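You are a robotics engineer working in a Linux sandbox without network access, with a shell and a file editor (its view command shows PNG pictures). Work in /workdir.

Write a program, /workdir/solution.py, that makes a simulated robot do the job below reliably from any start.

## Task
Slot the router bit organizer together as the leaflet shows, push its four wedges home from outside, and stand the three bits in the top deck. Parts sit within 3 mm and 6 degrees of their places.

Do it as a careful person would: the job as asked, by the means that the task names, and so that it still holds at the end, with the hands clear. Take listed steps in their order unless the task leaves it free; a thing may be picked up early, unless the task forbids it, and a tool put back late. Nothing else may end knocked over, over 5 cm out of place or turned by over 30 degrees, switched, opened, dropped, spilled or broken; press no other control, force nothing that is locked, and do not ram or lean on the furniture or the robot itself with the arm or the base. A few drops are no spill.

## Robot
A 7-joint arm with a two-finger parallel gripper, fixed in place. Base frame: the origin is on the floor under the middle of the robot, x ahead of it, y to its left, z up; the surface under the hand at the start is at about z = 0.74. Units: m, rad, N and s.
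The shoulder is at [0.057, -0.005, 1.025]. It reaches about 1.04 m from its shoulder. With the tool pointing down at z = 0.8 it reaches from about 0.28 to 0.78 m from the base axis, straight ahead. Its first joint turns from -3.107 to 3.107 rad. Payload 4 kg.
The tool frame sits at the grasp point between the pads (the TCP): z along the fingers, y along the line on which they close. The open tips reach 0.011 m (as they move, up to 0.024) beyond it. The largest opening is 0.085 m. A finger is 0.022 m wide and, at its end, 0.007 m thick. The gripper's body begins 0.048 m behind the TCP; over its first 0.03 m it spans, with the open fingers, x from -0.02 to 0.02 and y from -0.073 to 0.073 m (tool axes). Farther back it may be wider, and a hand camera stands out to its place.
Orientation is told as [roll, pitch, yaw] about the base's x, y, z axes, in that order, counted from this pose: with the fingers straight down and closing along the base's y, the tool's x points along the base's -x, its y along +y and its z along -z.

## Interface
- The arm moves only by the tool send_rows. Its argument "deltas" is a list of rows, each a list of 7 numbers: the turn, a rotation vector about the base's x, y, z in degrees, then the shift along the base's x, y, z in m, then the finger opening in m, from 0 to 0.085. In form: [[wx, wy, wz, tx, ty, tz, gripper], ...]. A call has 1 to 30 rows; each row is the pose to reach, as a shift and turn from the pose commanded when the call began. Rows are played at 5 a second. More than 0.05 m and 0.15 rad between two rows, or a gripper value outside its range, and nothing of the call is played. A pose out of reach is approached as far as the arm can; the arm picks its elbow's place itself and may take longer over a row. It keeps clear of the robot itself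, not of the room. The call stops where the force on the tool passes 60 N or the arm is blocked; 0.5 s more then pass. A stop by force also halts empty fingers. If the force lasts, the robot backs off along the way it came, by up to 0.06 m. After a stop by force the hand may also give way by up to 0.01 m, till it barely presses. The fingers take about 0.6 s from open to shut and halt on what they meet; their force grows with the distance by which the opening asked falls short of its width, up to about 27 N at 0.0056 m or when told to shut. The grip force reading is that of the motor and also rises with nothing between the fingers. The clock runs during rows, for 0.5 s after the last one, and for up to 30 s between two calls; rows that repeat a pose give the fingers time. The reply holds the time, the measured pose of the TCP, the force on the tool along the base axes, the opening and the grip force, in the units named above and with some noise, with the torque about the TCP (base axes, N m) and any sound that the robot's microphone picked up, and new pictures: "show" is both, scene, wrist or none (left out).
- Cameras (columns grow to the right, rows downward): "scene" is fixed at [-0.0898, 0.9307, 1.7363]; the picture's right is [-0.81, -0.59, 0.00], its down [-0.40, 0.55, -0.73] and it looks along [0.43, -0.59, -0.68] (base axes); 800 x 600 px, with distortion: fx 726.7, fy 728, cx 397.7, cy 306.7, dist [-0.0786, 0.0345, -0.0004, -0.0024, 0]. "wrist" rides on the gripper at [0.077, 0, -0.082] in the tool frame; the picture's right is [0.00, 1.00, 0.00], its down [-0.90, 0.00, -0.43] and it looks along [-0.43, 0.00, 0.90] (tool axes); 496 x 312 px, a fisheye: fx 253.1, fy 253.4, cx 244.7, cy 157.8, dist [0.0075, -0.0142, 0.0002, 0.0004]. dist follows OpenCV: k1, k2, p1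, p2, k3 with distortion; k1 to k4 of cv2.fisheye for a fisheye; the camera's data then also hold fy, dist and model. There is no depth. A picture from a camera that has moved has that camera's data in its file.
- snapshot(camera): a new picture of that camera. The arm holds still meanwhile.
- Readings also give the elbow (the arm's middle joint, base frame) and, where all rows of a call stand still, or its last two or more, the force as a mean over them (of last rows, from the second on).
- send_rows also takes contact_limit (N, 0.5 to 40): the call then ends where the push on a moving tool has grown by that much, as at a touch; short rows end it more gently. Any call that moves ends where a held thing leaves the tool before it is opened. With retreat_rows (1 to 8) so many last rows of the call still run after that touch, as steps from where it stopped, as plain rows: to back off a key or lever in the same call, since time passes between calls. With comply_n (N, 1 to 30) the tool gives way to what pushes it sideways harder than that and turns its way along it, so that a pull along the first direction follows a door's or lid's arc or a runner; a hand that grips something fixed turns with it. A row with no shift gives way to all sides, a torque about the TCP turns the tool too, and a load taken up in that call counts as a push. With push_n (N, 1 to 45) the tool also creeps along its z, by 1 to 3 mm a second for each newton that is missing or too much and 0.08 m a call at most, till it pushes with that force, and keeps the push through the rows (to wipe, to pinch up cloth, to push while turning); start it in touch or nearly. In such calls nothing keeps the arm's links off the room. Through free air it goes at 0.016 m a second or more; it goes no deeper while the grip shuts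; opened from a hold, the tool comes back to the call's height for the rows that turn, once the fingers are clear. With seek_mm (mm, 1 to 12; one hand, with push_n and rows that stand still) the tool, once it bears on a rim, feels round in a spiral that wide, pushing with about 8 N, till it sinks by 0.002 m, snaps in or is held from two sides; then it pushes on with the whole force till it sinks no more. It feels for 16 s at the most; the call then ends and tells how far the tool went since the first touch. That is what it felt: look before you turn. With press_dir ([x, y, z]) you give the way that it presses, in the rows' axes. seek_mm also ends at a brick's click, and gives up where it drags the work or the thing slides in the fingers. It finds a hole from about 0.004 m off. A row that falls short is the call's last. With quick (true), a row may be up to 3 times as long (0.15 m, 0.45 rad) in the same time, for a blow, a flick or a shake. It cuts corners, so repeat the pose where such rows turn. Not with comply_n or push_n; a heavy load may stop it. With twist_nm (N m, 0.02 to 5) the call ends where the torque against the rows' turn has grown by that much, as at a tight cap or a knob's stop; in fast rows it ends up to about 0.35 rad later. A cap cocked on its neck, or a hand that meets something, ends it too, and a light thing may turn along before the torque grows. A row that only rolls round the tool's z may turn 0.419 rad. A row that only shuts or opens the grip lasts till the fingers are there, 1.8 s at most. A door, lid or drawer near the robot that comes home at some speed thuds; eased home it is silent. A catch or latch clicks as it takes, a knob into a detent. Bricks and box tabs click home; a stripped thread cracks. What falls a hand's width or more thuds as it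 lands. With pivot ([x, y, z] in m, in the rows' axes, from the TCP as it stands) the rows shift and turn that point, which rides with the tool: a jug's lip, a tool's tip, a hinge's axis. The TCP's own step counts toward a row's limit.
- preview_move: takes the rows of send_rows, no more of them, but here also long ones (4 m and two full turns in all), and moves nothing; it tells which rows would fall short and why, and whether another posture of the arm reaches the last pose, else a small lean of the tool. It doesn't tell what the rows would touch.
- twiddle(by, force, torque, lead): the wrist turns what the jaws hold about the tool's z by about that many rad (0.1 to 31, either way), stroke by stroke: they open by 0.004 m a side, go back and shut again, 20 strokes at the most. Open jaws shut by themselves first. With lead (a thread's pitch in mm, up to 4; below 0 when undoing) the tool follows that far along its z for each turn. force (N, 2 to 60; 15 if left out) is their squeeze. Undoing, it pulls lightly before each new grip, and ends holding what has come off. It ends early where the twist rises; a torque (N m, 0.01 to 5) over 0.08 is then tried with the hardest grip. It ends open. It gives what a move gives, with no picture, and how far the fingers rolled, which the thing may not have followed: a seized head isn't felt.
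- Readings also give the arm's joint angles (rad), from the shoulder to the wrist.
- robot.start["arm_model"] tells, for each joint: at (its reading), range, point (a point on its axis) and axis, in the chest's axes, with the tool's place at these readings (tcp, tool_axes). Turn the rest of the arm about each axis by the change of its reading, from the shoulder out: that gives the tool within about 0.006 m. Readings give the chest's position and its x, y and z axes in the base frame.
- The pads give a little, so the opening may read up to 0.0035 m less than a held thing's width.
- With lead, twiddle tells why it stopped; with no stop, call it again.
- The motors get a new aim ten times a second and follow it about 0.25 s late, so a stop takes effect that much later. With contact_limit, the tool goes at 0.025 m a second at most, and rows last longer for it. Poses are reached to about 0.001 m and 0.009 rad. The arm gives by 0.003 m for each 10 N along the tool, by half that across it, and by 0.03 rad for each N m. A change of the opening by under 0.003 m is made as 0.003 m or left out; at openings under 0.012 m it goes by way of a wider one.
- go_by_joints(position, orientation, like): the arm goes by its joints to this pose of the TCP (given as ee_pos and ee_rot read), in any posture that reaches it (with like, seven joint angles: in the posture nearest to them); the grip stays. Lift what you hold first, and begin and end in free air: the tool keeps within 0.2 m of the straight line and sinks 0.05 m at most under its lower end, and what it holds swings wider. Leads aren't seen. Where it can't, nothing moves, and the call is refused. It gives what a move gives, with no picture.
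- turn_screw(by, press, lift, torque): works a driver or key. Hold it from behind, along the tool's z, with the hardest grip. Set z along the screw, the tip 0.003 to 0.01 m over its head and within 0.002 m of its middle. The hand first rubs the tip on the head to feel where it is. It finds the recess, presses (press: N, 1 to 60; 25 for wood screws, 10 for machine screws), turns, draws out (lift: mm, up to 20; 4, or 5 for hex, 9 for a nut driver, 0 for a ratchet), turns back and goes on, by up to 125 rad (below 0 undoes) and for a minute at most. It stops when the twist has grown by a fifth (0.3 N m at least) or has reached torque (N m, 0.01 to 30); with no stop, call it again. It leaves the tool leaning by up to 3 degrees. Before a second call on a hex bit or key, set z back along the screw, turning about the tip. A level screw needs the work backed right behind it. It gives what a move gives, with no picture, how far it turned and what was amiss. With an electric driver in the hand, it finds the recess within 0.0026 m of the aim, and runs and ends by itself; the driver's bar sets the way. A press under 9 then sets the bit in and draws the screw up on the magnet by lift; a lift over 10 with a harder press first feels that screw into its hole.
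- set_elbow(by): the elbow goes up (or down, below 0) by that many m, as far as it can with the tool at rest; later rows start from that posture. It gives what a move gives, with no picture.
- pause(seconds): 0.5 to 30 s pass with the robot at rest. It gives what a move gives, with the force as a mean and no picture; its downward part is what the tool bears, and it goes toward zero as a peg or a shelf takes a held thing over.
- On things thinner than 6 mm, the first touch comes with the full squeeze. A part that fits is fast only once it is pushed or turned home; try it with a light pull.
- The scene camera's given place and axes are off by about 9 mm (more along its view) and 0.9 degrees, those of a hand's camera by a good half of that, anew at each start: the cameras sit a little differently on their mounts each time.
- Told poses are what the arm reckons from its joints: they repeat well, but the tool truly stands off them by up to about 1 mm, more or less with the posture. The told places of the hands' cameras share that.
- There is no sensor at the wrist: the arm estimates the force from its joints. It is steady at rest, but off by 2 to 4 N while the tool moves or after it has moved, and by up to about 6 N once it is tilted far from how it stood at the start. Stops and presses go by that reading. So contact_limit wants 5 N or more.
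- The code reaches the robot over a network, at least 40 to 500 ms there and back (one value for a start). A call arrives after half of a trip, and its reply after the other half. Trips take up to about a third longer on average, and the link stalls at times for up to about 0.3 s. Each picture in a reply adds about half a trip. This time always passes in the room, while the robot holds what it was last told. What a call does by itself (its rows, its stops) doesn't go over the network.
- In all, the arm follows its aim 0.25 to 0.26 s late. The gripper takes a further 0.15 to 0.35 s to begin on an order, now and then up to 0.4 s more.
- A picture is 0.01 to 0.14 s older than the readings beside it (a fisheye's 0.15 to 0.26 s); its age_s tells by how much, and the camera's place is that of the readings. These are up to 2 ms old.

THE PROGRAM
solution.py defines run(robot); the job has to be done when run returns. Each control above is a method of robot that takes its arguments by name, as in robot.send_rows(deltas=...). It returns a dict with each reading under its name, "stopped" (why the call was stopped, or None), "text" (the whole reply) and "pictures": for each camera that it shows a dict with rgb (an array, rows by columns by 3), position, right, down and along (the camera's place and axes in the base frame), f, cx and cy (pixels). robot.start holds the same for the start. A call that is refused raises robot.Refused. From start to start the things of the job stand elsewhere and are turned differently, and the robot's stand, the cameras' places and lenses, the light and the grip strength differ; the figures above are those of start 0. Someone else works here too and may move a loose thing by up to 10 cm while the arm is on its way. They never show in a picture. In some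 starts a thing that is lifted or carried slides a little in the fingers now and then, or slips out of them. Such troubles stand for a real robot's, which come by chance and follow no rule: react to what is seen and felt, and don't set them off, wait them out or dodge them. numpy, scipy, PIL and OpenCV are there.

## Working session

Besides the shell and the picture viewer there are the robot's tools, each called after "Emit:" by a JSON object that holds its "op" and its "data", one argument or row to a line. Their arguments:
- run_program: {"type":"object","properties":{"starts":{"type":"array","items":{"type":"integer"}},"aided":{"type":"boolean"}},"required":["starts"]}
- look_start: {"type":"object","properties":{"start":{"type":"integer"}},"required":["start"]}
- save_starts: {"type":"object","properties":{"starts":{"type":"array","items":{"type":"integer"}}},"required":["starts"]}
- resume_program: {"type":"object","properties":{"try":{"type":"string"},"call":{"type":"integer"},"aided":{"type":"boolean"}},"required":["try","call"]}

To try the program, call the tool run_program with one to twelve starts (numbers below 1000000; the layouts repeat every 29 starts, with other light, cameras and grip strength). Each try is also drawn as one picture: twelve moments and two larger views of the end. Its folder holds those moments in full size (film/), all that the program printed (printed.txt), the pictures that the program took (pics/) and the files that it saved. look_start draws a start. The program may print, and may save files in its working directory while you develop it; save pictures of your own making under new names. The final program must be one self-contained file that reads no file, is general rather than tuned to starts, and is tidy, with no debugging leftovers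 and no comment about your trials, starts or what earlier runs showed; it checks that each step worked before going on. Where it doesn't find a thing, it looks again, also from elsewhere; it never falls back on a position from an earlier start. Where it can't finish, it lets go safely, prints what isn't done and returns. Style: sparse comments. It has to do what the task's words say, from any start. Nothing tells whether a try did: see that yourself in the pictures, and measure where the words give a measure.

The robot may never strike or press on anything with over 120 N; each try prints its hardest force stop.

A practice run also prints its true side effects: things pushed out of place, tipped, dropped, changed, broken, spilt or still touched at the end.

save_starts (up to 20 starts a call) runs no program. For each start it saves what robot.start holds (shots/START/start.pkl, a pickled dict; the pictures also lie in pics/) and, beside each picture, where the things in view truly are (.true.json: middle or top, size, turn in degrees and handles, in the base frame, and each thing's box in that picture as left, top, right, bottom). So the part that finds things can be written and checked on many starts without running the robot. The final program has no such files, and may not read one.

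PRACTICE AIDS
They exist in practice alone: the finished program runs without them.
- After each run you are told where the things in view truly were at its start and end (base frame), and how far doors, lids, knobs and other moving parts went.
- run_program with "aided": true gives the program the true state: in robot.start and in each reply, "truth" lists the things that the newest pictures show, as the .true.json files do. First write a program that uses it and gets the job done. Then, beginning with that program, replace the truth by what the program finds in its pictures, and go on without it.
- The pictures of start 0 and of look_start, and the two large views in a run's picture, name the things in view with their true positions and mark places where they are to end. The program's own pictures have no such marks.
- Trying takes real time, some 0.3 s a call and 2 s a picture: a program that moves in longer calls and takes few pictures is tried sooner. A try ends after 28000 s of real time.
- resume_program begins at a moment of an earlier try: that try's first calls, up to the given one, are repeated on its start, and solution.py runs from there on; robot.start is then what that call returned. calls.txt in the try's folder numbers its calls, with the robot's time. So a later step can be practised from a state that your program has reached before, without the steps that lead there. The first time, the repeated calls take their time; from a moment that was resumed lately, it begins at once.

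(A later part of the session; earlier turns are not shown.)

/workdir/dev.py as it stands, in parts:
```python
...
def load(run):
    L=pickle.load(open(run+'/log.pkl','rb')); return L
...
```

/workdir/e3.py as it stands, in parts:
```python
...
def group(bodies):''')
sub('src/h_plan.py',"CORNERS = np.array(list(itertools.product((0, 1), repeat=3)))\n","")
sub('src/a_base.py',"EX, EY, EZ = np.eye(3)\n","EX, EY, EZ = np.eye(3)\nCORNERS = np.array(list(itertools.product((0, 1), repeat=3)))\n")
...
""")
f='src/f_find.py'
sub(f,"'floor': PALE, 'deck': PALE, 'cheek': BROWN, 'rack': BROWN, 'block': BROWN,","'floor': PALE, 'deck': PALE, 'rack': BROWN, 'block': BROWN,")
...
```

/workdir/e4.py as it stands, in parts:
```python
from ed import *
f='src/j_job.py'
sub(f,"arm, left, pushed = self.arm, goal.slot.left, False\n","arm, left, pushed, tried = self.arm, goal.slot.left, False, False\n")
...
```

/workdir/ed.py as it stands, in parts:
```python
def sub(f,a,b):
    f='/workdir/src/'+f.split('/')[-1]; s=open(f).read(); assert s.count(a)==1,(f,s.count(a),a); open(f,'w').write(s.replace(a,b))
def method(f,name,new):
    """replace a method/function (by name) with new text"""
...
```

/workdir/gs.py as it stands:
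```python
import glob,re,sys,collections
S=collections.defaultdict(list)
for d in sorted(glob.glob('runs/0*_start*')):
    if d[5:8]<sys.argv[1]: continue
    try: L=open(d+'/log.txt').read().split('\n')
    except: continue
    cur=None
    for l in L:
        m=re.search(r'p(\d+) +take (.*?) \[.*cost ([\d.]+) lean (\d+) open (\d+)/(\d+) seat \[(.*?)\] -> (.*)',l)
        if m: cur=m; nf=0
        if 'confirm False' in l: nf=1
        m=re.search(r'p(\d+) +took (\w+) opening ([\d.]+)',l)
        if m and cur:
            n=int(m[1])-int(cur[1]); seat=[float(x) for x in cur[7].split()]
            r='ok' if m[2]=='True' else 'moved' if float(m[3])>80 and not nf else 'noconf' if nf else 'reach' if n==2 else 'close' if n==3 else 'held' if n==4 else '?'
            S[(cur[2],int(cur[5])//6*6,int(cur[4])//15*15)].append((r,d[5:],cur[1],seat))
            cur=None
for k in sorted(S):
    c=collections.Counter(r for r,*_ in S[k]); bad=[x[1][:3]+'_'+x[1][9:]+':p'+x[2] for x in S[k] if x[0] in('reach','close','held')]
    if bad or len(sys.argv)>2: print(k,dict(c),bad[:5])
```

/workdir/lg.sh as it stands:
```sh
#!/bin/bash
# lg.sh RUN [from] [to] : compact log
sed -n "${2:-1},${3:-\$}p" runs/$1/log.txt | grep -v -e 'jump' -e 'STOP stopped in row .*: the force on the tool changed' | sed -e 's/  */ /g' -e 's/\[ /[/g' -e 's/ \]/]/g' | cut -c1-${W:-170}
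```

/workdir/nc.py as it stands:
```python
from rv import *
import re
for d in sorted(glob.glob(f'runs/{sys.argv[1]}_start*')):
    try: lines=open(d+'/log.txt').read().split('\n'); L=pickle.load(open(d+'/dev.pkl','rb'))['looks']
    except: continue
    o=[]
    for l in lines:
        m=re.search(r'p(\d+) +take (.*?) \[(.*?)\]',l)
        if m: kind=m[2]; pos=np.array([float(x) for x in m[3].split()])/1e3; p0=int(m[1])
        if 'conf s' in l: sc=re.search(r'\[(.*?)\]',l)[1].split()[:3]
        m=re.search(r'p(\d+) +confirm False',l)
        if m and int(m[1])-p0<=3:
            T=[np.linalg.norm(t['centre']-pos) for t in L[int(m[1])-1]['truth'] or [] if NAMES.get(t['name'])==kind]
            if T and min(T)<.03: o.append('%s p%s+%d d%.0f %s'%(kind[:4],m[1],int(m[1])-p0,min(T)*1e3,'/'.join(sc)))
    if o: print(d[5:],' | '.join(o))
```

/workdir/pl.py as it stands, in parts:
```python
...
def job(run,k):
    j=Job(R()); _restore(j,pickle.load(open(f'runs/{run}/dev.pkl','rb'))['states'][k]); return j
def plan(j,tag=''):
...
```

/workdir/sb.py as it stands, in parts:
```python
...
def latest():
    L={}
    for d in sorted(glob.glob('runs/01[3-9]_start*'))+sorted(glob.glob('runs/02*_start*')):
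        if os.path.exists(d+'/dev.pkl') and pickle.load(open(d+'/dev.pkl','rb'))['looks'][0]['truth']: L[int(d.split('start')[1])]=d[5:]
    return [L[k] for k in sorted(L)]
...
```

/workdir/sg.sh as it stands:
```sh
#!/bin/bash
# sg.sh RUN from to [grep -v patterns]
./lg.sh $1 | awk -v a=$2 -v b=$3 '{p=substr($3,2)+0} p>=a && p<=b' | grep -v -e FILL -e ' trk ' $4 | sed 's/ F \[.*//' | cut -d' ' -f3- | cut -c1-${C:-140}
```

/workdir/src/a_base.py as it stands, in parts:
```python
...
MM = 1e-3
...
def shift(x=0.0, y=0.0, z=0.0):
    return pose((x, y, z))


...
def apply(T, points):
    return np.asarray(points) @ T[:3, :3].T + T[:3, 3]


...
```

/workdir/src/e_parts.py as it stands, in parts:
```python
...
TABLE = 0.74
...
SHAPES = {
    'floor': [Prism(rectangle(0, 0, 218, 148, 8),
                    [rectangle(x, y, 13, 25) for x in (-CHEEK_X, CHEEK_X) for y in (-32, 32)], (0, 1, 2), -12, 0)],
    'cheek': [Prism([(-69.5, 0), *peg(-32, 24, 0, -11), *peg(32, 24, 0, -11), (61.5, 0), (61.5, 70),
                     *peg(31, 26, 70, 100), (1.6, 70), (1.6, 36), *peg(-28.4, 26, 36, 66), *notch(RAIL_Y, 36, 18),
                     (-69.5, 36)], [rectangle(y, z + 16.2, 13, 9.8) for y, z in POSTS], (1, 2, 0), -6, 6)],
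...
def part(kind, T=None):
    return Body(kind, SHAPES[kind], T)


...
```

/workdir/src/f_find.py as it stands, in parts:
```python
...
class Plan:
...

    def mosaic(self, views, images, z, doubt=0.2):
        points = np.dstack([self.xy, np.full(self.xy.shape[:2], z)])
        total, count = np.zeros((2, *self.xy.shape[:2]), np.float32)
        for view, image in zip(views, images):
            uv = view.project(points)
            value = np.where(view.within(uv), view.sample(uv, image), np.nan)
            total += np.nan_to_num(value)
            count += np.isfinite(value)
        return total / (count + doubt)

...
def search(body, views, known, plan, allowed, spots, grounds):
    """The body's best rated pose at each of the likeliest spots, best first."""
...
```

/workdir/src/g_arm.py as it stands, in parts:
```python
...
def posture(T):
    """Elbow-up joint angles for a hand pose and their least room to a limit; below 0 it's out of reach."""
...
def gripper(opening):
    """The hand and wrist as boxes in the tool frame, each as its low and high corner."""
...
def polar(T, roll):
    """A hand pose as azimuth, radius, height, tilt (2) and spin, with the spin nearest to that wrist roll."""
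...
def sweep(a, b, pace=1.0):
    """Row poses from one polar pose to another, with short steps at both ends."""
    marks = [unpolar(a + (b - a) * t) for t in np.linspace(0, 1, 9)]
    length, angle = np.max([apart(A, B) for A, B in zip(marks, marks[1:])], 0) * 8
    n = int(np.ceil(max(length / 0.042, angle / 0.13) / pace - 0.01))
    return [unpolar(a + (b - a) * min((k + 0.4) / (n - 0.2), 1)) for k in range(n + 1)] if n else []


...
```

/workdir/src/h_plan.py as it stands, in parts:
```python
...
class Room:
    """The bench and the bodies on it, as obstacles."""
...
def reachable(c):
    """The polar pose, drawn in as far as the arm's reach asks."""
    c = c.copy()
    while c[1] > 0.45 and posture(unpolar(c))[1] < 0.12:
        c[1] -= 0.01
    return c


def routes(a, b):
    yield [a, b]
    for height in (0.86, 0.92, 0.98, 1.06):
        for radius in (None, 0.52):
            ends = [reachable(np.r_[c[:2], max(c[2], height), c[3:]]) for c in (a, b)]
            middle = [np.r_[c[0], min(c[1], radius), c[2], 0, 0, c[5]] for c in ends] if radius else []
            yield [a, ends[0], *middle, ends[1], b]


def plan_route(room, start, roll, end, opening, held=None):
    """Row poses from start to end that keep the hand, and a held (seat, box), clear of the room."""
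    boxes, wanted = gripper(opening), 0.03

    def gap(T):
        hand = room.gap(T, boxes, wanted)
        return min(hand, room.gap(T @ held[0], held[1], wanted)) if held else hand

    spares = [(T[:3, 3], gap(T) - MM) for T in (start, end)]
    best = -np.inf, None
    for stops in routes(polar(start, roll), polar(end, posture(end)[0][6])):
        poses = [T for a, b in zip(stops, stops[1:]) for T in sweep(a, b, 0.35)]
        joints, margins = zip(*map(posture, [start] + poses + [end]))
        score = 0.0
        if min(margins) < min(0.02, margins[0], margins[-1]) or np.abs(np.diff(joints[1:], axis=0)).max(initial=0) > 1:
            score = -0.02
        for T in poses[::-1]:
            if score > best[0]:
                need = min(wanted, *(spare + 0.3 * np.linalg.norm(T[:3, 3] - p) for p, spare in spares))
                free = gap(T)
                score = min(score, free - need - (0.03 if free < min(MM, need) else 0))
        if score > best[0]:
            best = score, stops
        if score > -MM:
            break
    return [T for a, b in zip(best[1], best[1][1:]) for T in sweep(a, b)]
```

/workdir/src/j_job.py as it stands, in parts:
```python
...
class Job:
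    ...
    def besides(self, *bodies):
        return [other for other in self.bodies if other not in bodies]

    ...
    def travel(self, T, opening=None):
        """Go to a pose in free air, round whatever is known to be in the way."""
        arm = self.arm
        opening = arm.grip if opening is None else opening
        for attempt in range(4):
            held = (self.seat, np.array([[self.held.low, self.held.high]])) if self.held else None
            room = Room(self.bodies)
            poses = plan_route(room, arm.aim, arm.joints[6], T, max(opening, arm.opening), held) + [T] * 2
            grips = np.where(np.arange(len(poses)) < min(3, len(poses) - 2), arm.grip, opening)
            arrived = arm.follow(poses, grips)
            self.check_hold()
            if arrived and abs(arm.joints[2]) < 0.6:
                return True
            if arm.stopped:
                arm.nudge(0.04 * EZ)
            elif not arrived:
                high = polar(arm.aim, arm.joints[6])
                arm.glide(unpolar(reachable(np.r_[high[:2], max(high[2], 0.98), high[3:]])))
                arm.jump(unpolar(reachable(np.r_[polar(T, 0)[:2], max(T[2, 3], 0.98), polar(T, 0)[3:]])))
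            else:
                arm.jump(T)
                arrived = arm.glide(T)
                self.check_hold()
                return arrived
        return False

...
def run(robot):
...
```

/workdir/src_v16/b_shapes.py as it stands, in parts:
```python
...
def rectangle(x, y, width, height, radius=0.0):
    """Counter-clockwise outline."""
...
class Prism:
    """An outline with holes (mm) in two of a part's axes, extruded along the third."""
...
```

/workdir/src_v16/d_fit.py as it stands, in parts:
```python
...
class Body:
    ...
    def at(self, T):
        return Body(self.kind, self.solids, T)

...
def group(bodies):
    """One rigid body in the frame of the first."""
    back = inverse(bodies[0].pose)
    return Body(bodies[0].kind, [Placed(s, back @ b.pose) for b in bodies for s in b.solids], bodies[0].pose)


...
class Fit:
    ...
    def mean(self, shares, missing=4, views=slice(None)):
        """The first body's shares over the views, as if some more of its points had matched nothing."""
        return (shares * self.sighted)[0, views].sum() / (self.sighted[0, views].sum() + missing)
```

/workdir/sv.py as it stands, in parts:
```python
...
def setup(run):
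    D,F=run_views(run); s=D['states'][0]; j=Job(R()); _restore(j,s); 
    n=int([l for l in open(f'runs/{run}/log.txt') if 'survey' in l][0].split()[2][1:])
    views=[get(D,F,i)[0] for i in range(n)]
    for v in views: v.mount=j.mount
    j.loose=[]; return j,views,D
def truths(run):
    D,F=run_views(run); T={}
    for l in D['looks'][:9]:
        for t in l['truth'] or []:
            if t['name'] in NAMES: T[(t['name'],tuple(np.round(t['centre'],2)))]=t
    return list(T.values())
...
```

View /workdir/v/a.jpg

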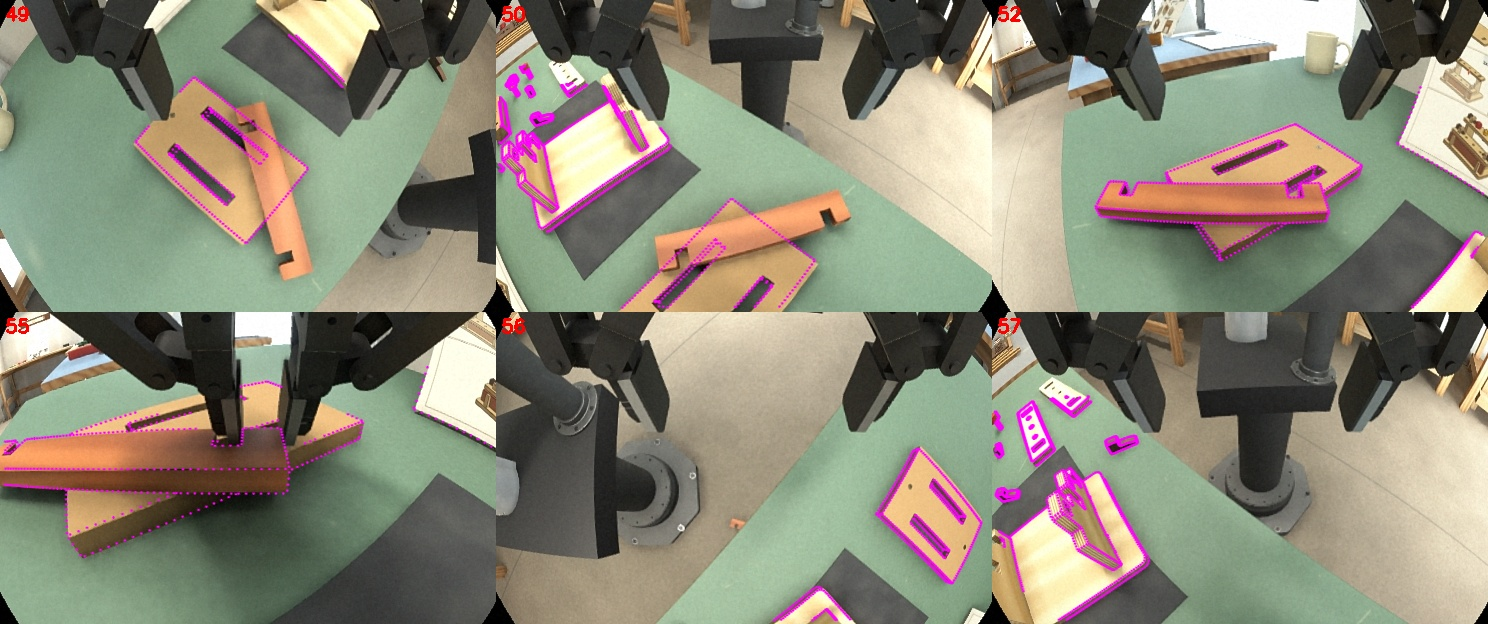

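```bash
cd /workdir; python nc.py 020; python gs.py 020; python rv.py 020_start71 "[16,17,18,22,93,94,95,99]" 4 0.9; cp v/a.jpg v/b.jpg;  python rv.py 020_start73 "[134,135,136,139,142,143,107,108]" 4 0.9; python -c "
import cv2,numpy as np
cv2.imwrite('v/a.jpg',np.vstack([cv2.imread('v/b.jpg'),cv2.imread('v/a.jpg')]))"
```

```text
020_start67 wedg p109+3 d3 0.37/0.33/0.47 | wedg p109+3 d3 0.37/0.33/0.47
020_start69 rail p59+1 d6 0.24/0.27/0.54 | rail p105+1 d7 0.36/0.31/0.67
020_start71 chee p19+3 d4 0.18/0.16/0.8 | chee p19+3 d4 0.18/0.16/0.8 | chee p23+3 d3 0.22/0.26/0.8 | chee p23+3 d3 0.22/0.26/0.8 | chee p24+1 d4 0.33/0.35/0.8 | rail p96+3 d1 0.33/0.35/0.92 | rail p96+3 d1 0.33/0.35/0.92
020_start73 wedg p81+1 d9 0.21/0.28/0.4 | wedg p137+3 d2 0./0./0.7 | wedg p137+3 d2 0./0./0.7 | wedg p140+3 d3 0./0./0.7 | wedg p140+3 d3 0./0./0.7
('rail', 18, 15) {'ok': 1, 'held': 1} ['020_69:p100']
('wedge', 30, 0) {'ok': 44, 'noconf': 2, 'held': 1} ['020_74:p122']
('wedge', 60, 0) {'held': 1, 'ok': 1} ['020_73:p140']
```

View /workdir/v/a.jpg

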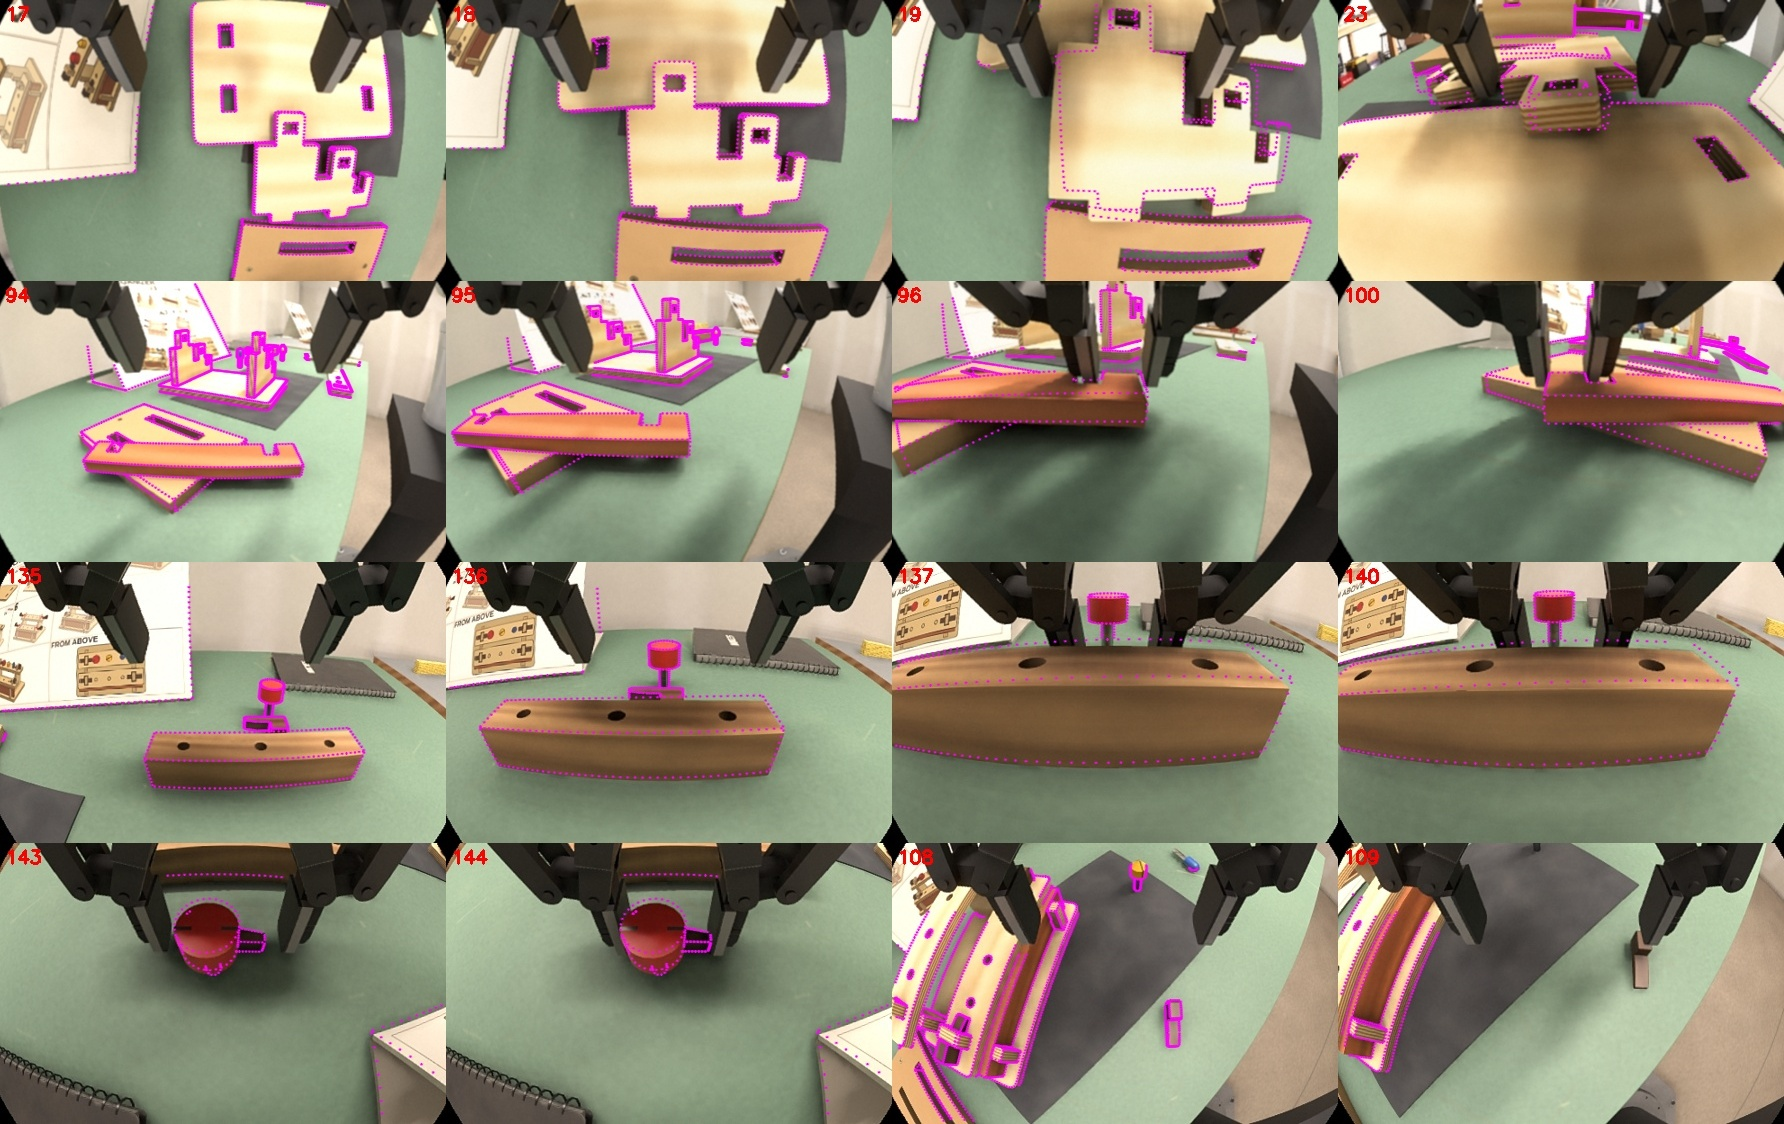

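```bash
cd /workdir; cat > e.py <<'E'
from ed import *
method('h_plan.py','routes','''
def routes(a, b):
    yield [a, b]
    for height in (0.86, 0.92, 0.98, 1.06):
        ends = [reachable(np.r_[c[:2], max(c[2], height), c[3:]]) for c in (a, b)]
        yield [a, *ends, b]
        for radius in (0.52, 0.62, 0.42):
            yield [a, ends[0], *(reachable(np.r_[c[0], radius, c[2], 0, 0, c[5]]) for c in ends), ends[1], b]
''')
method('h_plan.py','plan_route','''
def plan_route(room, start, roll, end, opening, load=None, inland=None):
    """Row poses from start to end that keep the hand clear of the room.

    A load, posed in the tool frame, is kept clear too, and over the bench: inland tells how far a point is from its edge.
    """
    boxes, wanted = gripper(opening), 0.03

    def gap(T):
        hand = room.gap(T, boxes, wanted)
        return min(hand, room.gap(T @ load.pose, np.array([[load.low, load.high]]), wanted)) if load else hand

    def margin(poses):
        return min(0.12, *(inland(apply(T, load.middle)) for T in poses)) if load else 0

    spares = [(T[:3, 3], gap(T) - MM) for T in (start, end)]
    best = -np.inf, None
    for stops in routes(polar(start, roll), polar(end, posture(end)[0][6])):
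        poses = [T for a, b in zip(stops, stops[1:]) for T in sweep(a, b, 0.35)]
        joints, rooms = zip(*map(posture, [start] + poses + [end]))
        score = 0.08 * (margin([start, *poses, end]) - margin([start, end]))
        if min(rooms) < min(0.02, rooms[0], rooms[-1]) or np.abs(np.diff(joints[1:], axis=0)).max(initial=0) > 1:
            score = -0.02
        for T in poses[::-1]:
            if score > best[0]:
                need = min(wanted, *(spare + 0.3 * np.linalg.norm(T[:3, 3] - p) for p, spare in spares))
                free = gap(T)
                score = min(score, free - need - (0.03 if free < min(MM, need) else 0))
        if score > best[0]:
            best = score, stops
        if score > -MM:
            break
    return [T for a, b in zip(best[1], best[1][1:]) for T in sweep(a, b)]
''')
sub('j_job.py',"""            held = (self.seat, np.array([[self.held.low, self.held.high]])) if self.held else None
            room = Room(self.bodies)
            poses = plan_route(room, arm.aim, arm.joints[6], T, max(opening, arm.opening), held) + [T] * 2
""","""            load = (self.held.at(self.seat), self.plan.inland(self.area)) if self.held else ()
            poses = plan_route(Room(self.bodies), arm.aim, arm.joints[6], T, max(opening, arm.opening), *load) + [T] * 2
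""")
sub('f_find.py',"""    def mosaic(self""","""    def inland(self, area):
        \"\"\"A function that tells how far inside the area a point lies; outside it's below 0.\"\"\"
        depth = (ndimage.distance_transform_edt(area) - ndimage.distance_transform_edt(~area)) * self.cell
        return lambda point: depth[tuple(np.clip((point[:2] - self.xy[0, 0])[::-1] // self.cell, 0,
                                                 np.array(area.shape) - 1).astype(int))]

    def mosaic(self""")
E
python e.py; cat > rt.py <<'E'
from pl import *
# replan each carry (look pairs while holding) and report edge margins and heights
out=[]
for d in sorted(glob.glob('runs/020_*'))+sorted(glob.glob('runs/017_*'))[:6]:
    D=pickle.load(open(d+'/dev.pkl','rb')); L=D['looks']; j=job(d[5:],0); inl=j.plan.inland(j.area); row=[]
    for i in range(len(L)-2):
        if not L[i]['held'] and L[i+1]['held'] and L[i+2]['held']:
            n=L[i+2]; load=part(n['held'][0],np.array(n['held'][1]))
            bodies=[part('floor',np.array(n['floor']))]+[part(k,np.array(T)) for k,T in n['loose']+n['scenery']]+[part(s.kind,np.array(T)) for s,T in zip(j.slots,n['slots']) if T is not None]
            A=shift(z=.025)@L[i+1]['hand']; B=n['hand']; r=[]
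            for f in (lambda p:1,inl):
                P=plan_route(Room(bodies),A,posture(A)[0][6],B,.03,load,f)
                r.append((min(inl(apply(T,load.middle)) for T in P),max(T[2,3] for T in P),len(P)))
            e=min(inl(apply(T,load.middle)) for T in (A,B)); out.append((e,*r[0],*r[1]))
            if r[0]!=r[1] or r[1][0]<.03: row.append('%s e%.0f %.0f/%.0f/%d>%.0f/%.0f/%d'%(load.kind[:2],e*100,r[0][0]*100,r[0][1]*100,r[0][2],r[1][0]*100,r[1][1]*100,r[1][2]))
    print(d[5:],' | '.join(row),flush=True)
out=np.array(out); print(len(out),np.percentile(out,[5,25,50,75,95],axis=0).round(2))
E
python rt.py
```

```text
020_start66 de e3 3/91/25>3/91/25
020_start67 
020_start68 
020_start69 
020_start70 de e12 8/91/23>12/92/21
020_start71 ch e10 4/86/35>10/92/26 | ch e10 3/92/26>10/98/22 | ra e14 10/86/45>14/86/45
020_start72 de e17 9/88/19>17/92/19 | bl e16 11/92/14>16/98/14 | ye e13 10/92/14>13/98/16
020_start73 
020_start74 
020_start75 ch e21 -1/92/25>21/98/19 | ra e13 1/86/21>11/92/19 | de e15 5/88/20>15/92/18 | re e16 2/92/27>17/98/24
017_start30 ra e13 -3/86/24>13/92/20 | we e15 10/86/27>15/92/22
017_start31 
017_start34 
017_start36 
017_start37 de e2 2/91/24>2/91/24
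017_start38 ra e10 -2/86/44>10/92/34 | re e18 7/92/18>18/98/15
213 [[ 0.05  0.04  0.86  7.6   0.05  0.86  7.6 ]
 [ 0.1   0.09  0.88 15.    0.1   0.88 15.  ]
 [ 0.15  0.14  0.92 19.    0.15  0.92 19.  ]
 [ 0.2   0.2   0.92 22.    0.2   0.92 22.  ]
 [ 0.27  0.27  0.98 32.    0.27  0.98 31.4 ]]
```

```bash
cd /workdir; ./sg.sh 020_start75 0 16 "-e conf" | head -8; ./sg.sh 020_start75 36 42 "-e conf"; ./sg.sh 020_start75 76 76 "-e conf -e track"; ./sg.sh 020_start69 190 194 "-e conf"
```

```text
p15 survey [3.04 3.08 -4.49 -0.1 0.73 -0.01] ['floor', 'cheek', 'cheek', 'deck', 'deck', 'rail', 'red bit', 'yellow bit', 'blue bit', 'wedge
p15 take cheek [211. 627. 798.] cost 0.0 lean 0 open 30/24 seat [0. 8. 70.5] -> left cheek
p37 gripped d [-0.04 -0.24 -0.1 -0. -0.15 0.08] s 0.76
p37 took True opening 12.0
p38 inhand d [0.21 0. 1.03 0. 0.25 0.] s [0.5 0.71]
p38 track True [0.39 -0.63 -0.05 0.04 -0.18 0.13] [0. 0. 0. 0. 0. 0.] [0.06 0.04 -0. 0.02 -0.09 0.07]
p38 miss astray 1.05 short 67.28
p39 inhand d [0.12 0. -0.27 0. 0.16 0.] s [0.79 0.79]
p39 track True [-0.11 -0.05 0.02 -0.07 -0.04 0.01] [-0. 0. 0. 0. 0. 0.] [0. 0.14 -0.04 0.02 -0.11 0.06]
p39 miss astray 0.55 short 39.41
p39 push short 12.36 off [-1.24 -0.06 12.36] rot [-0.05 0.12 0.15]
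p39 push short -1.25 off [0.05 0.06 -1.25] rot [0. 0.52 0.21]
p40 inhand d [0.09 0. -0.24 0. 0.08 0.] s [0.76 0.76]
p40 track True [1.22 0.07 0.19 0.07 -0.12 -0.01] [0. 0. 0. 0. 0. 0.] [-0.09 0.13 -0. 0.04 0.01 -0.1]
p40 miss astray 1.59 short -1.39
p42 track True [0.09 0.18 -0.23 -0.05 -0.01 0.] [-0.17 0.11 0.06 0.01 0.03 -0.11] [0.02 0.13 -0.05 0.02 -0.07 -0.11]
p42 adopt rail astray 1.47 short -0.43
p42 take deck [550. 207. 746.] cost 0.3 lean 0 open 64/58 seat [0. 0. 24.4] -> lower deck
p76 pinch opening 29.6
p76 adopt lower wedge of the right cheek astray 0.83 short -0.4
p76 take wedge [432. 576. 749.] cost 4.0 lean 1 open 36/30 seat [13. 0. 34.9] -> aside
p190 gripped d [-0.86 -0.22 1.41 0.04 0.19 0.] s 0.71
p190 took True opening 24.5
p191 inhand d [0.04 -0. 0.48 0. 0.3 0.] s [0.78 0.78]
p191 track True [0.25 -0.26 0.14 -0.36 -0.16 0.09] [0.34 -0.07 0.06 0.01 0.05 0.13]
p191 miss astray 0.31 short 59.95
p192 inhand d [-0.05 0. 0.1 0. 0.23 0.] s [0.76 0.76]
p192 track True [-0.25 0.27 0.22 -0.04 -0.04 0.01] [0.13 0.02 0.06 0.01 0.07 0.09]
p192 miss astray 1.06 short 31.36
p192 push short 29.07 off [-0.81 -0.1 29.07] rot [0.13 -0.06 -0.19]
p192 push short 1.06 off [0.57 -0.72 1.06] rot [0.13 -0.06 -0.31]
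p193 inhand d [-0.16 0. 0.14 0. 0.1 0.] s [0.68 0.68]
p193 track True [0.13 0.17 -0.01 0.21 0.02 0.12] [-0.06 -0.04 0.05 0.01 0.08 -0.03]
p193 miss astray 0.94 short 0.94
```

```bash
cd /workdir; cat sv.py sb.py
```

```text
from rv import *
exec(open('hook.py').read().split('class _Robot')[0].replace("open('log.txt', 'w')","None"))
class R: start=dict(ee_rot=[0,0,0],ee_pos=[.5,0,1],force=[0,0,0],opening=.085,stopped=None,**{'joint angles':[0]*7})
def setup(run):
    D,F=run_views(run); s=D['states'][0]; j=Job(R()); _restore(j,s); 
    n=int([l for l in open(f'runs/{run}/log.txt') if 'survey' in l][0].split()[2][1:])
    views=[get(D,F,i)[0] for i in range(n)]
    for v in views: v.mount=j.mount
    j.loose=[]; return j,views,D
def truths(run):
    D,F=run_views(run); T={}
    for l in D['looks'][:9]:
        for t in l['truth'] or []:
            if t['name'] in NAMES: T[(t['name'],tuple(np.round(t['centre'],2)))]=t
    return list(T.values())
if __name__=='__main__':
    j,views,D=setup(sys.argv[1]); j.scenery=[]
    racked = group([part('rack')] + [part('cheek', shift(x, 0, 0.014)) for x in (-0.03, 0.03)])
    for b in (racked,part('rail'),part('yellow bit')):
        for sc,seen in search(b,views,j.besides(b),j.plan,j.area,3,(TABLE+MM,)):
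            im=[evidence(v,b.kind,j.besides(b)) for v in views]; f=Fit([seen],[resting(seen)],views,j.besides(b),reaches=(2,1.5))
            print(b.kind,round(sc,2),(seen.pose[:3,3]*1e3).round(),round(heading(seen.pose)/DEG),'ov %.2f'%overlap(seen,views,im),f.matched[0],f.sighted[0])
    cv2.imwrite('v/b.png',np.uint8(j.area)*120+np.uint8(j.bare)*100)
from sv import *
import multiprocessing as mp
def one(run):
    t0=time.time(); j,views,D=setup(run); sc={}
    import dev
    s0=dev.search
    def s1(*a):
        r=s0(*a)
        for s,b in r: sc[id(b)]=s; keep.append(b)
        sc[a[0].kind]=[round(float(s),2) for s,b in r]
        return r
    keep=[]; dev.search=s1
    j.stock(views); dev.search=s0
    o=[]; used=set()
    for t in truths(run):
        k=NAMES[t['name']]
        if k=='floor': continue
        bs=sorted([b for b in j.loose if b.kind==k],key=lambda b:np.linalg.norm(b.middle-t['centre']))
        e=np.linalg.norm((bs[0].middle-t['centre'])[:2])*1e3 if bs else 999
        ez=(bs[0].middle-t['centre'])[2]*1e3 if bs else 0
        s=sc.get(id(bs[0]),sc['rack'][0]) if bs and e<20 else max(sc.get(k if k!='cheek' else 'rack') or [0])
        if e>2.5 or s<.58 or abs(ez)>3: o.append('%s%s e%.0f,%.0f s%.2f'%('MISS ' if e>20 else '',k[:4],e,ez,s))
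    return run[2:3]+':'+run[9:]+' %.0fs '%(time.time()-t0)+'; '.join(o)+' '+''.join(k for k in ('block','leaflet','rack') if k not in [b.kind for b in j.scenery])
def latest():
    L={}
    for d in sorted(glob.glob('runs/01[3-9]_start*'))+sorted(glob.glob('runs/02*_start*')):
        if os.path.exists(d+'/dev.pkl') and pickle.load(open(d+'/dev.pkl','rb'))['looks'][0]['truth']: L[int(d.split('start')[1])]=d[5:]
    return [L[k] for k in sorted(L)]
import os
if __name__=='__main__':
    cv2.setNumThreads(1)
    with mp.Pool(2) as p:
        for r in p.imap(one,sys.argv[1:] or latest()): print(r,flush=True)
```

```bash
cd /workdir; cat > q4.py <<'E'
from sv import *
import multiprocessing as mp
from sb import latest
def one(run):
    j,views,D=setup(run); views=views[:9]; j.scenery=[s for s in j.scenery if s.kind=='leaflet']; o=[]
    ts=[t for t in truths(run) if 'cheek' in t['name']]; c=np.mean([t['centre'] for t in ts],0)
    for holes in ([],[rectangle(x,0,14,90) for x in (-30,30)]):
        SHAPES['rack']=[Prism(rectangle(0,0,110,181),holes,(0,1,2),0,14,spacing=4 if holes else 5)]
        racked = group([part('rack')] + [part('cheek', shift(x, 0, 0.014)) for x in (-0.03, 0.03)])
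        r=search(racked,views,j.besides(),j.plan,j.area,3,(TABLE+MM,)); sc,seen=r[0]
        o.append('%.2f e%.0f'%(sc,np.linalg.norm(apply(seen.pose,[0,-.004,0])[:2]-c[:2])*1e3))
    return run[9:]+': '+' > '.join(o)
if __name__=='__main__':
    cv2.setNumThreads(1)
    with mp.Pool(2) as p: print(' | '.join(p.map(one,[r for r in latest() if r>'017'])))
E
timeout 560 python q4.py
```

```text
30: 0.78 e1 > 0.76 e1 | 31: 0.70 e1 > 0.68 e1 | 34: 0.71 e1 > 0.71 e1 | 36: 0.72 e2 > 0.69 e1 | 37: 0.77 e1 > 0.77 e0 | 38: 0.77 e2 > 0.76 e2 | 39: 0.80 e1 > 0.80 e1 | 44: 0.75 e1 > 0.74 e1 | 49: 0.81 e1 > 0.80 e1 | 53: 0.77 e1 > 0.75 e1 | 55: 0.73 e1 > 0.72 e1 | 57: 0.71 e2 > 0.71 e2 | 58: 0.68 e1 > 0.66 e1 | 59: 0.67 e0 > 0.65 e0 | 60: 0.74 e1 > 0.72 e1 | 61: 0.77 e1 > 0.77 e2 | 62: 0.78 e1 > 0.78 e1 | 63: 0.76 e2 > 0.75 e2 | 64: 0.76 e1 > 0.74 e1 | 65: 0.79 e2 > 0.76 e2 | 66: 0.73 e1 > 0.72 e1 | 67: 0.75 e4 > 0.73 e4 | 68: 0.74 e1 > 0.74 e1 | 69: 0.69 e0 > 0.66 e0 | 70: 0.78 e1 > 0.76 e1 | 71: 0.69 e1 > 0.68 e1 | 72: 0.80 e1 > 0.78 e1 | 73: 0.78 e1 > 0.77 e1 | 74: 0.73 e1 > 0.72 e1 | 75: 0.77 e1 > 0.75 e1
```

```bash
cd /workdir; python rv.py 020_start75 "range(15)" 5 0.7 raw; python - <<'E'
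import pickle,numpy as np
L=pickle.load(open('runs/020_start75/dev.pkl','rb'))['looks']
for i in range(16): print(i+1,L[i]['floor'] and np.array(L[i]['floor'])[:3,3].round(3),L[i]['hand'][:3,3].round(2),np.round(L[i]['colour']))
E
```

```text
1 None [0.54 0.02 1.04] [175. 199. 166.]
2 None [0.51 0.18 1.04] [145. 166. 138.]
3 None [0.42 0.32 1.04] [144. 165. 136.]
4 None [0.29 0.42 1.04] [151. 172. 143.]
5 None [0.13 0.47 1.04] [148. 173. 147.]
6 None [-0.03  0.47  1.04] [158. 183. 156.]
7 [0.337 0.502 0.753] [0.37 0.48 0.91] [143. 166. 139.]
8 [0.337 0.502 0.753] [0.35 0.53 0.91] [162. 186. 155.]
9 [0.337 0.502 0.753] [0.31 0.52 0.91] [142. 165. 136.]
10 [0.349 0.512 0.749] [0.32 0.53 0.9 ] [122. 143. 116.]
11 [0.349 0.512 0.749] [0.37 0.54 0.9 ] [145. 167. 138.]
12 [0.349 0.512 0.749] [0.38 0.49 0.9 ] [131. 153. 127.]
13 [0.339 0.503 0.749] [0.37 0.49 0.9 ] [133. 156. 129.]
14 [0.339 0.503 0.749] [0.36 0.54 0.9 ] [144. 166. 138.]
15 [0.339 0.503 0.749] [0.31 0.52 0.9 ] [141. 164. 134.]
16 [0.344 0.507 0.754] [0.26 0.6  0.93] [139. 162. 136.]
```

View /workdir/v/a.jpg

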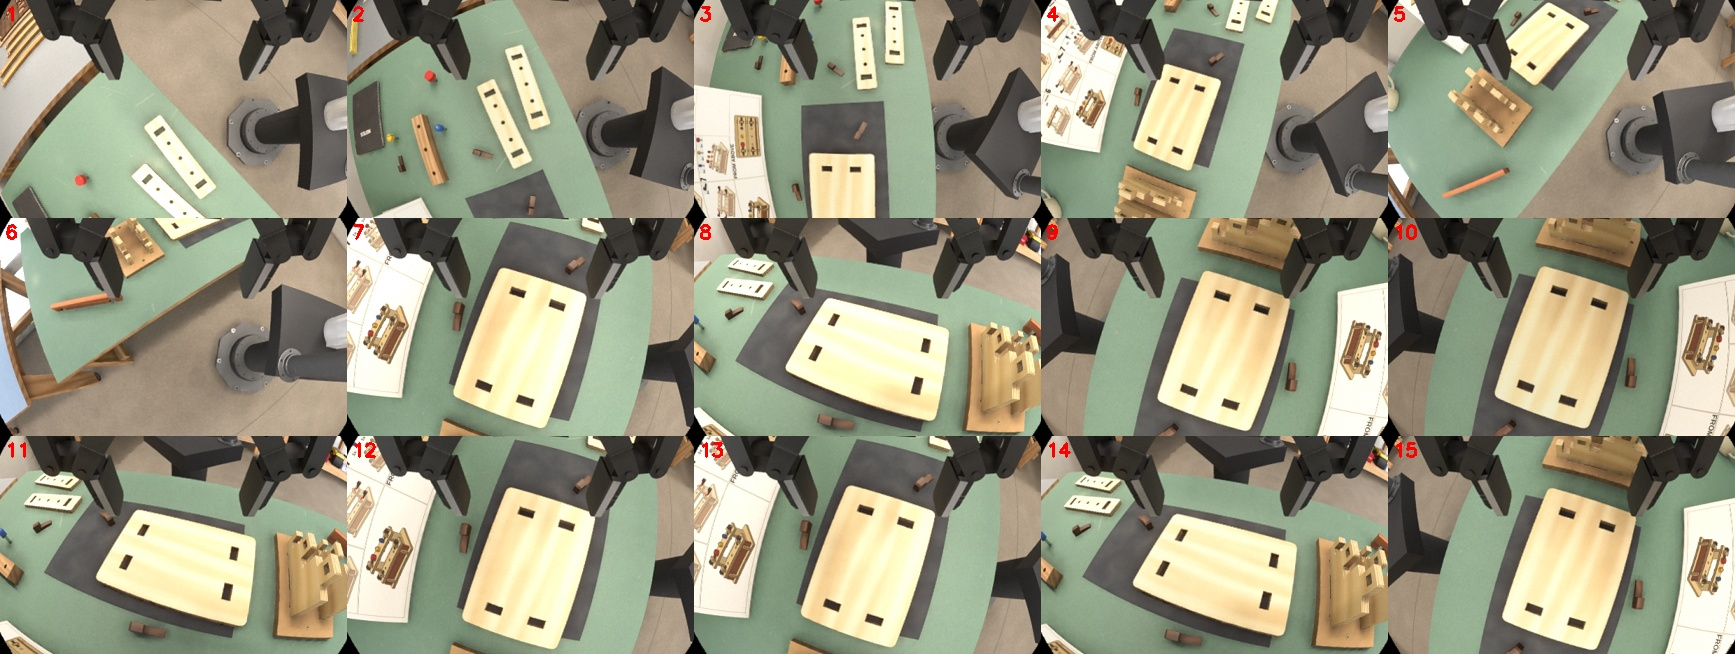

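```bash
cd /workdir && ls && wc -l src/*.py && grep -n "def " src/j_job.py
```

```text
build.py
cal0.npy
cal0.py
cal0b.npy
cb.py
cb0.pkl
cb1.pkl
colours.pkl
cr.py
crops.py
dev.py
dims.py
dims2.py
dr.py
dr2.py
e.py
e1.py
e2.py
e3.py
e4.py
ed.py
ev.py
ev2.sh
ex2.py
ex3.py
ex4.py
fails.pkl
fe.py
geo.py
gs.py
hb.py
hb2.py
held.py
hook.py
inject.py
k0.py
lg.sh
log.txt
m1.py
maps.py
mont.py
nc.py
o1.txt
o2.txt
o3.txt
o4.txt
p1.py
p2.py
p3.py
p4.py
p5.py
p6.py
pics
pl.py
pl2.py
pl3.py
pl4.py
probe.py
q1.py
q2.py
q3.py
q4.py
r1.py
res.py
rt.py
runs
rv.py
sb.py
sg.sh
sheet.py
shots
show.py
sm.py
sm2.py
solution.py
src
src_v13
src_v14
src_v15
src_v16
start0
sv.py
t1.py
t2.py
t3.py
t4.py
t5.py
t6.py
tk.py
tr.py
tw.py
v
zs.py
    81 src/a_base.py
   142 src/b_shapes.py
    72 src/c_camera.py
   203 src/d_fit.py
    79 src/e_parts.py
   247 src/f_find.py
   162 src/f_hunt.py
   141 src/g_arm.py
   286 src/h_plan.py
   756 src/j_job.py
  2169 total
32:def on_mat(T):
36:def downward(hand):
42:    def __init__(self, robot):
55:    def built(self):
59:    def bodies(self):
62:    def besides(self, *bodies):
65:    def note(self, *a, **k):
70:    def look(self):
79:    def travel(self, T, opening=None):
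104:    def vantage(self, point, distance, spin, lean):
112:    def views_of(self, point, distance, count=3):
125:    def side(self):
128:    def scan(self, radius=0.48, height=1.04):
144:    def region(self, around, radius):
152:    def seek(self, body, views, count=1, around=None, radius=1.0, grounds=(TABLE + MM,)):
161:    def survey(self):
175:    def calibrate(self):
191:    def stock(self, views):
205:    def confirm(self, body, views, others=(), recent=1):
224:    def locate(self, body, views, around, radius):
238:    def rummage(self, body, views, around, radius):
253:    def refind(self, body):
271:    def track(self, views, focus=(), shoved=False):
276:        def attempt(start, spreads, reaches, doubt):
296:    def carry_along(self, T):
302:    def relocate(self):
313:    def frame(self, slot):
327:    def check_hold(self):
333:    def fit_held(self, view, seat, spreads, frame=np.eye(4)):
339:    def watch_hold(self, view, pushed=False):
365:    def stand_off(self, T, opening, offsets):
372:    def approach(self, body, grasp):
387:    def reach_in(self, T, opening):
394:    def back_out(self, opening):
398:    def take(self, body, grasp):
424:    def let_go(self, opening):
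430:    def stops(self, body, others, rest):
449:    def rack_stops(self, body, others):
457:    def set_down(self, goal, opening):
469:    def goal_now(self, goal):
472:    def sight(self, goal, pushed):
486:    def bring(self, goal):
489:    def shortfall(self, goal):
493:    def swaying(self, poses, axes, width):
501:    def push(self, goal, start):
524:    def wiggle(self, goal, width):
532:    def insert(self, goal):
564:    def inspect(self, body, goal, opening):
576:    def pinch_home(self, slot, body, short):
597:    def adopt(self, slots):
615:    def engaged(self, slot, body):
621:    def plan_way(self, body, goals, others, limit, halts):
645:    def choose(self, slots):
660:    def free_up(self, slots):
674:    def fetch(self, kinds):
682:    def fill(self, slots):
718:    def audit(self):
729:    def build(self):
739:    def withdraw(self):
744:def run(robot):
```

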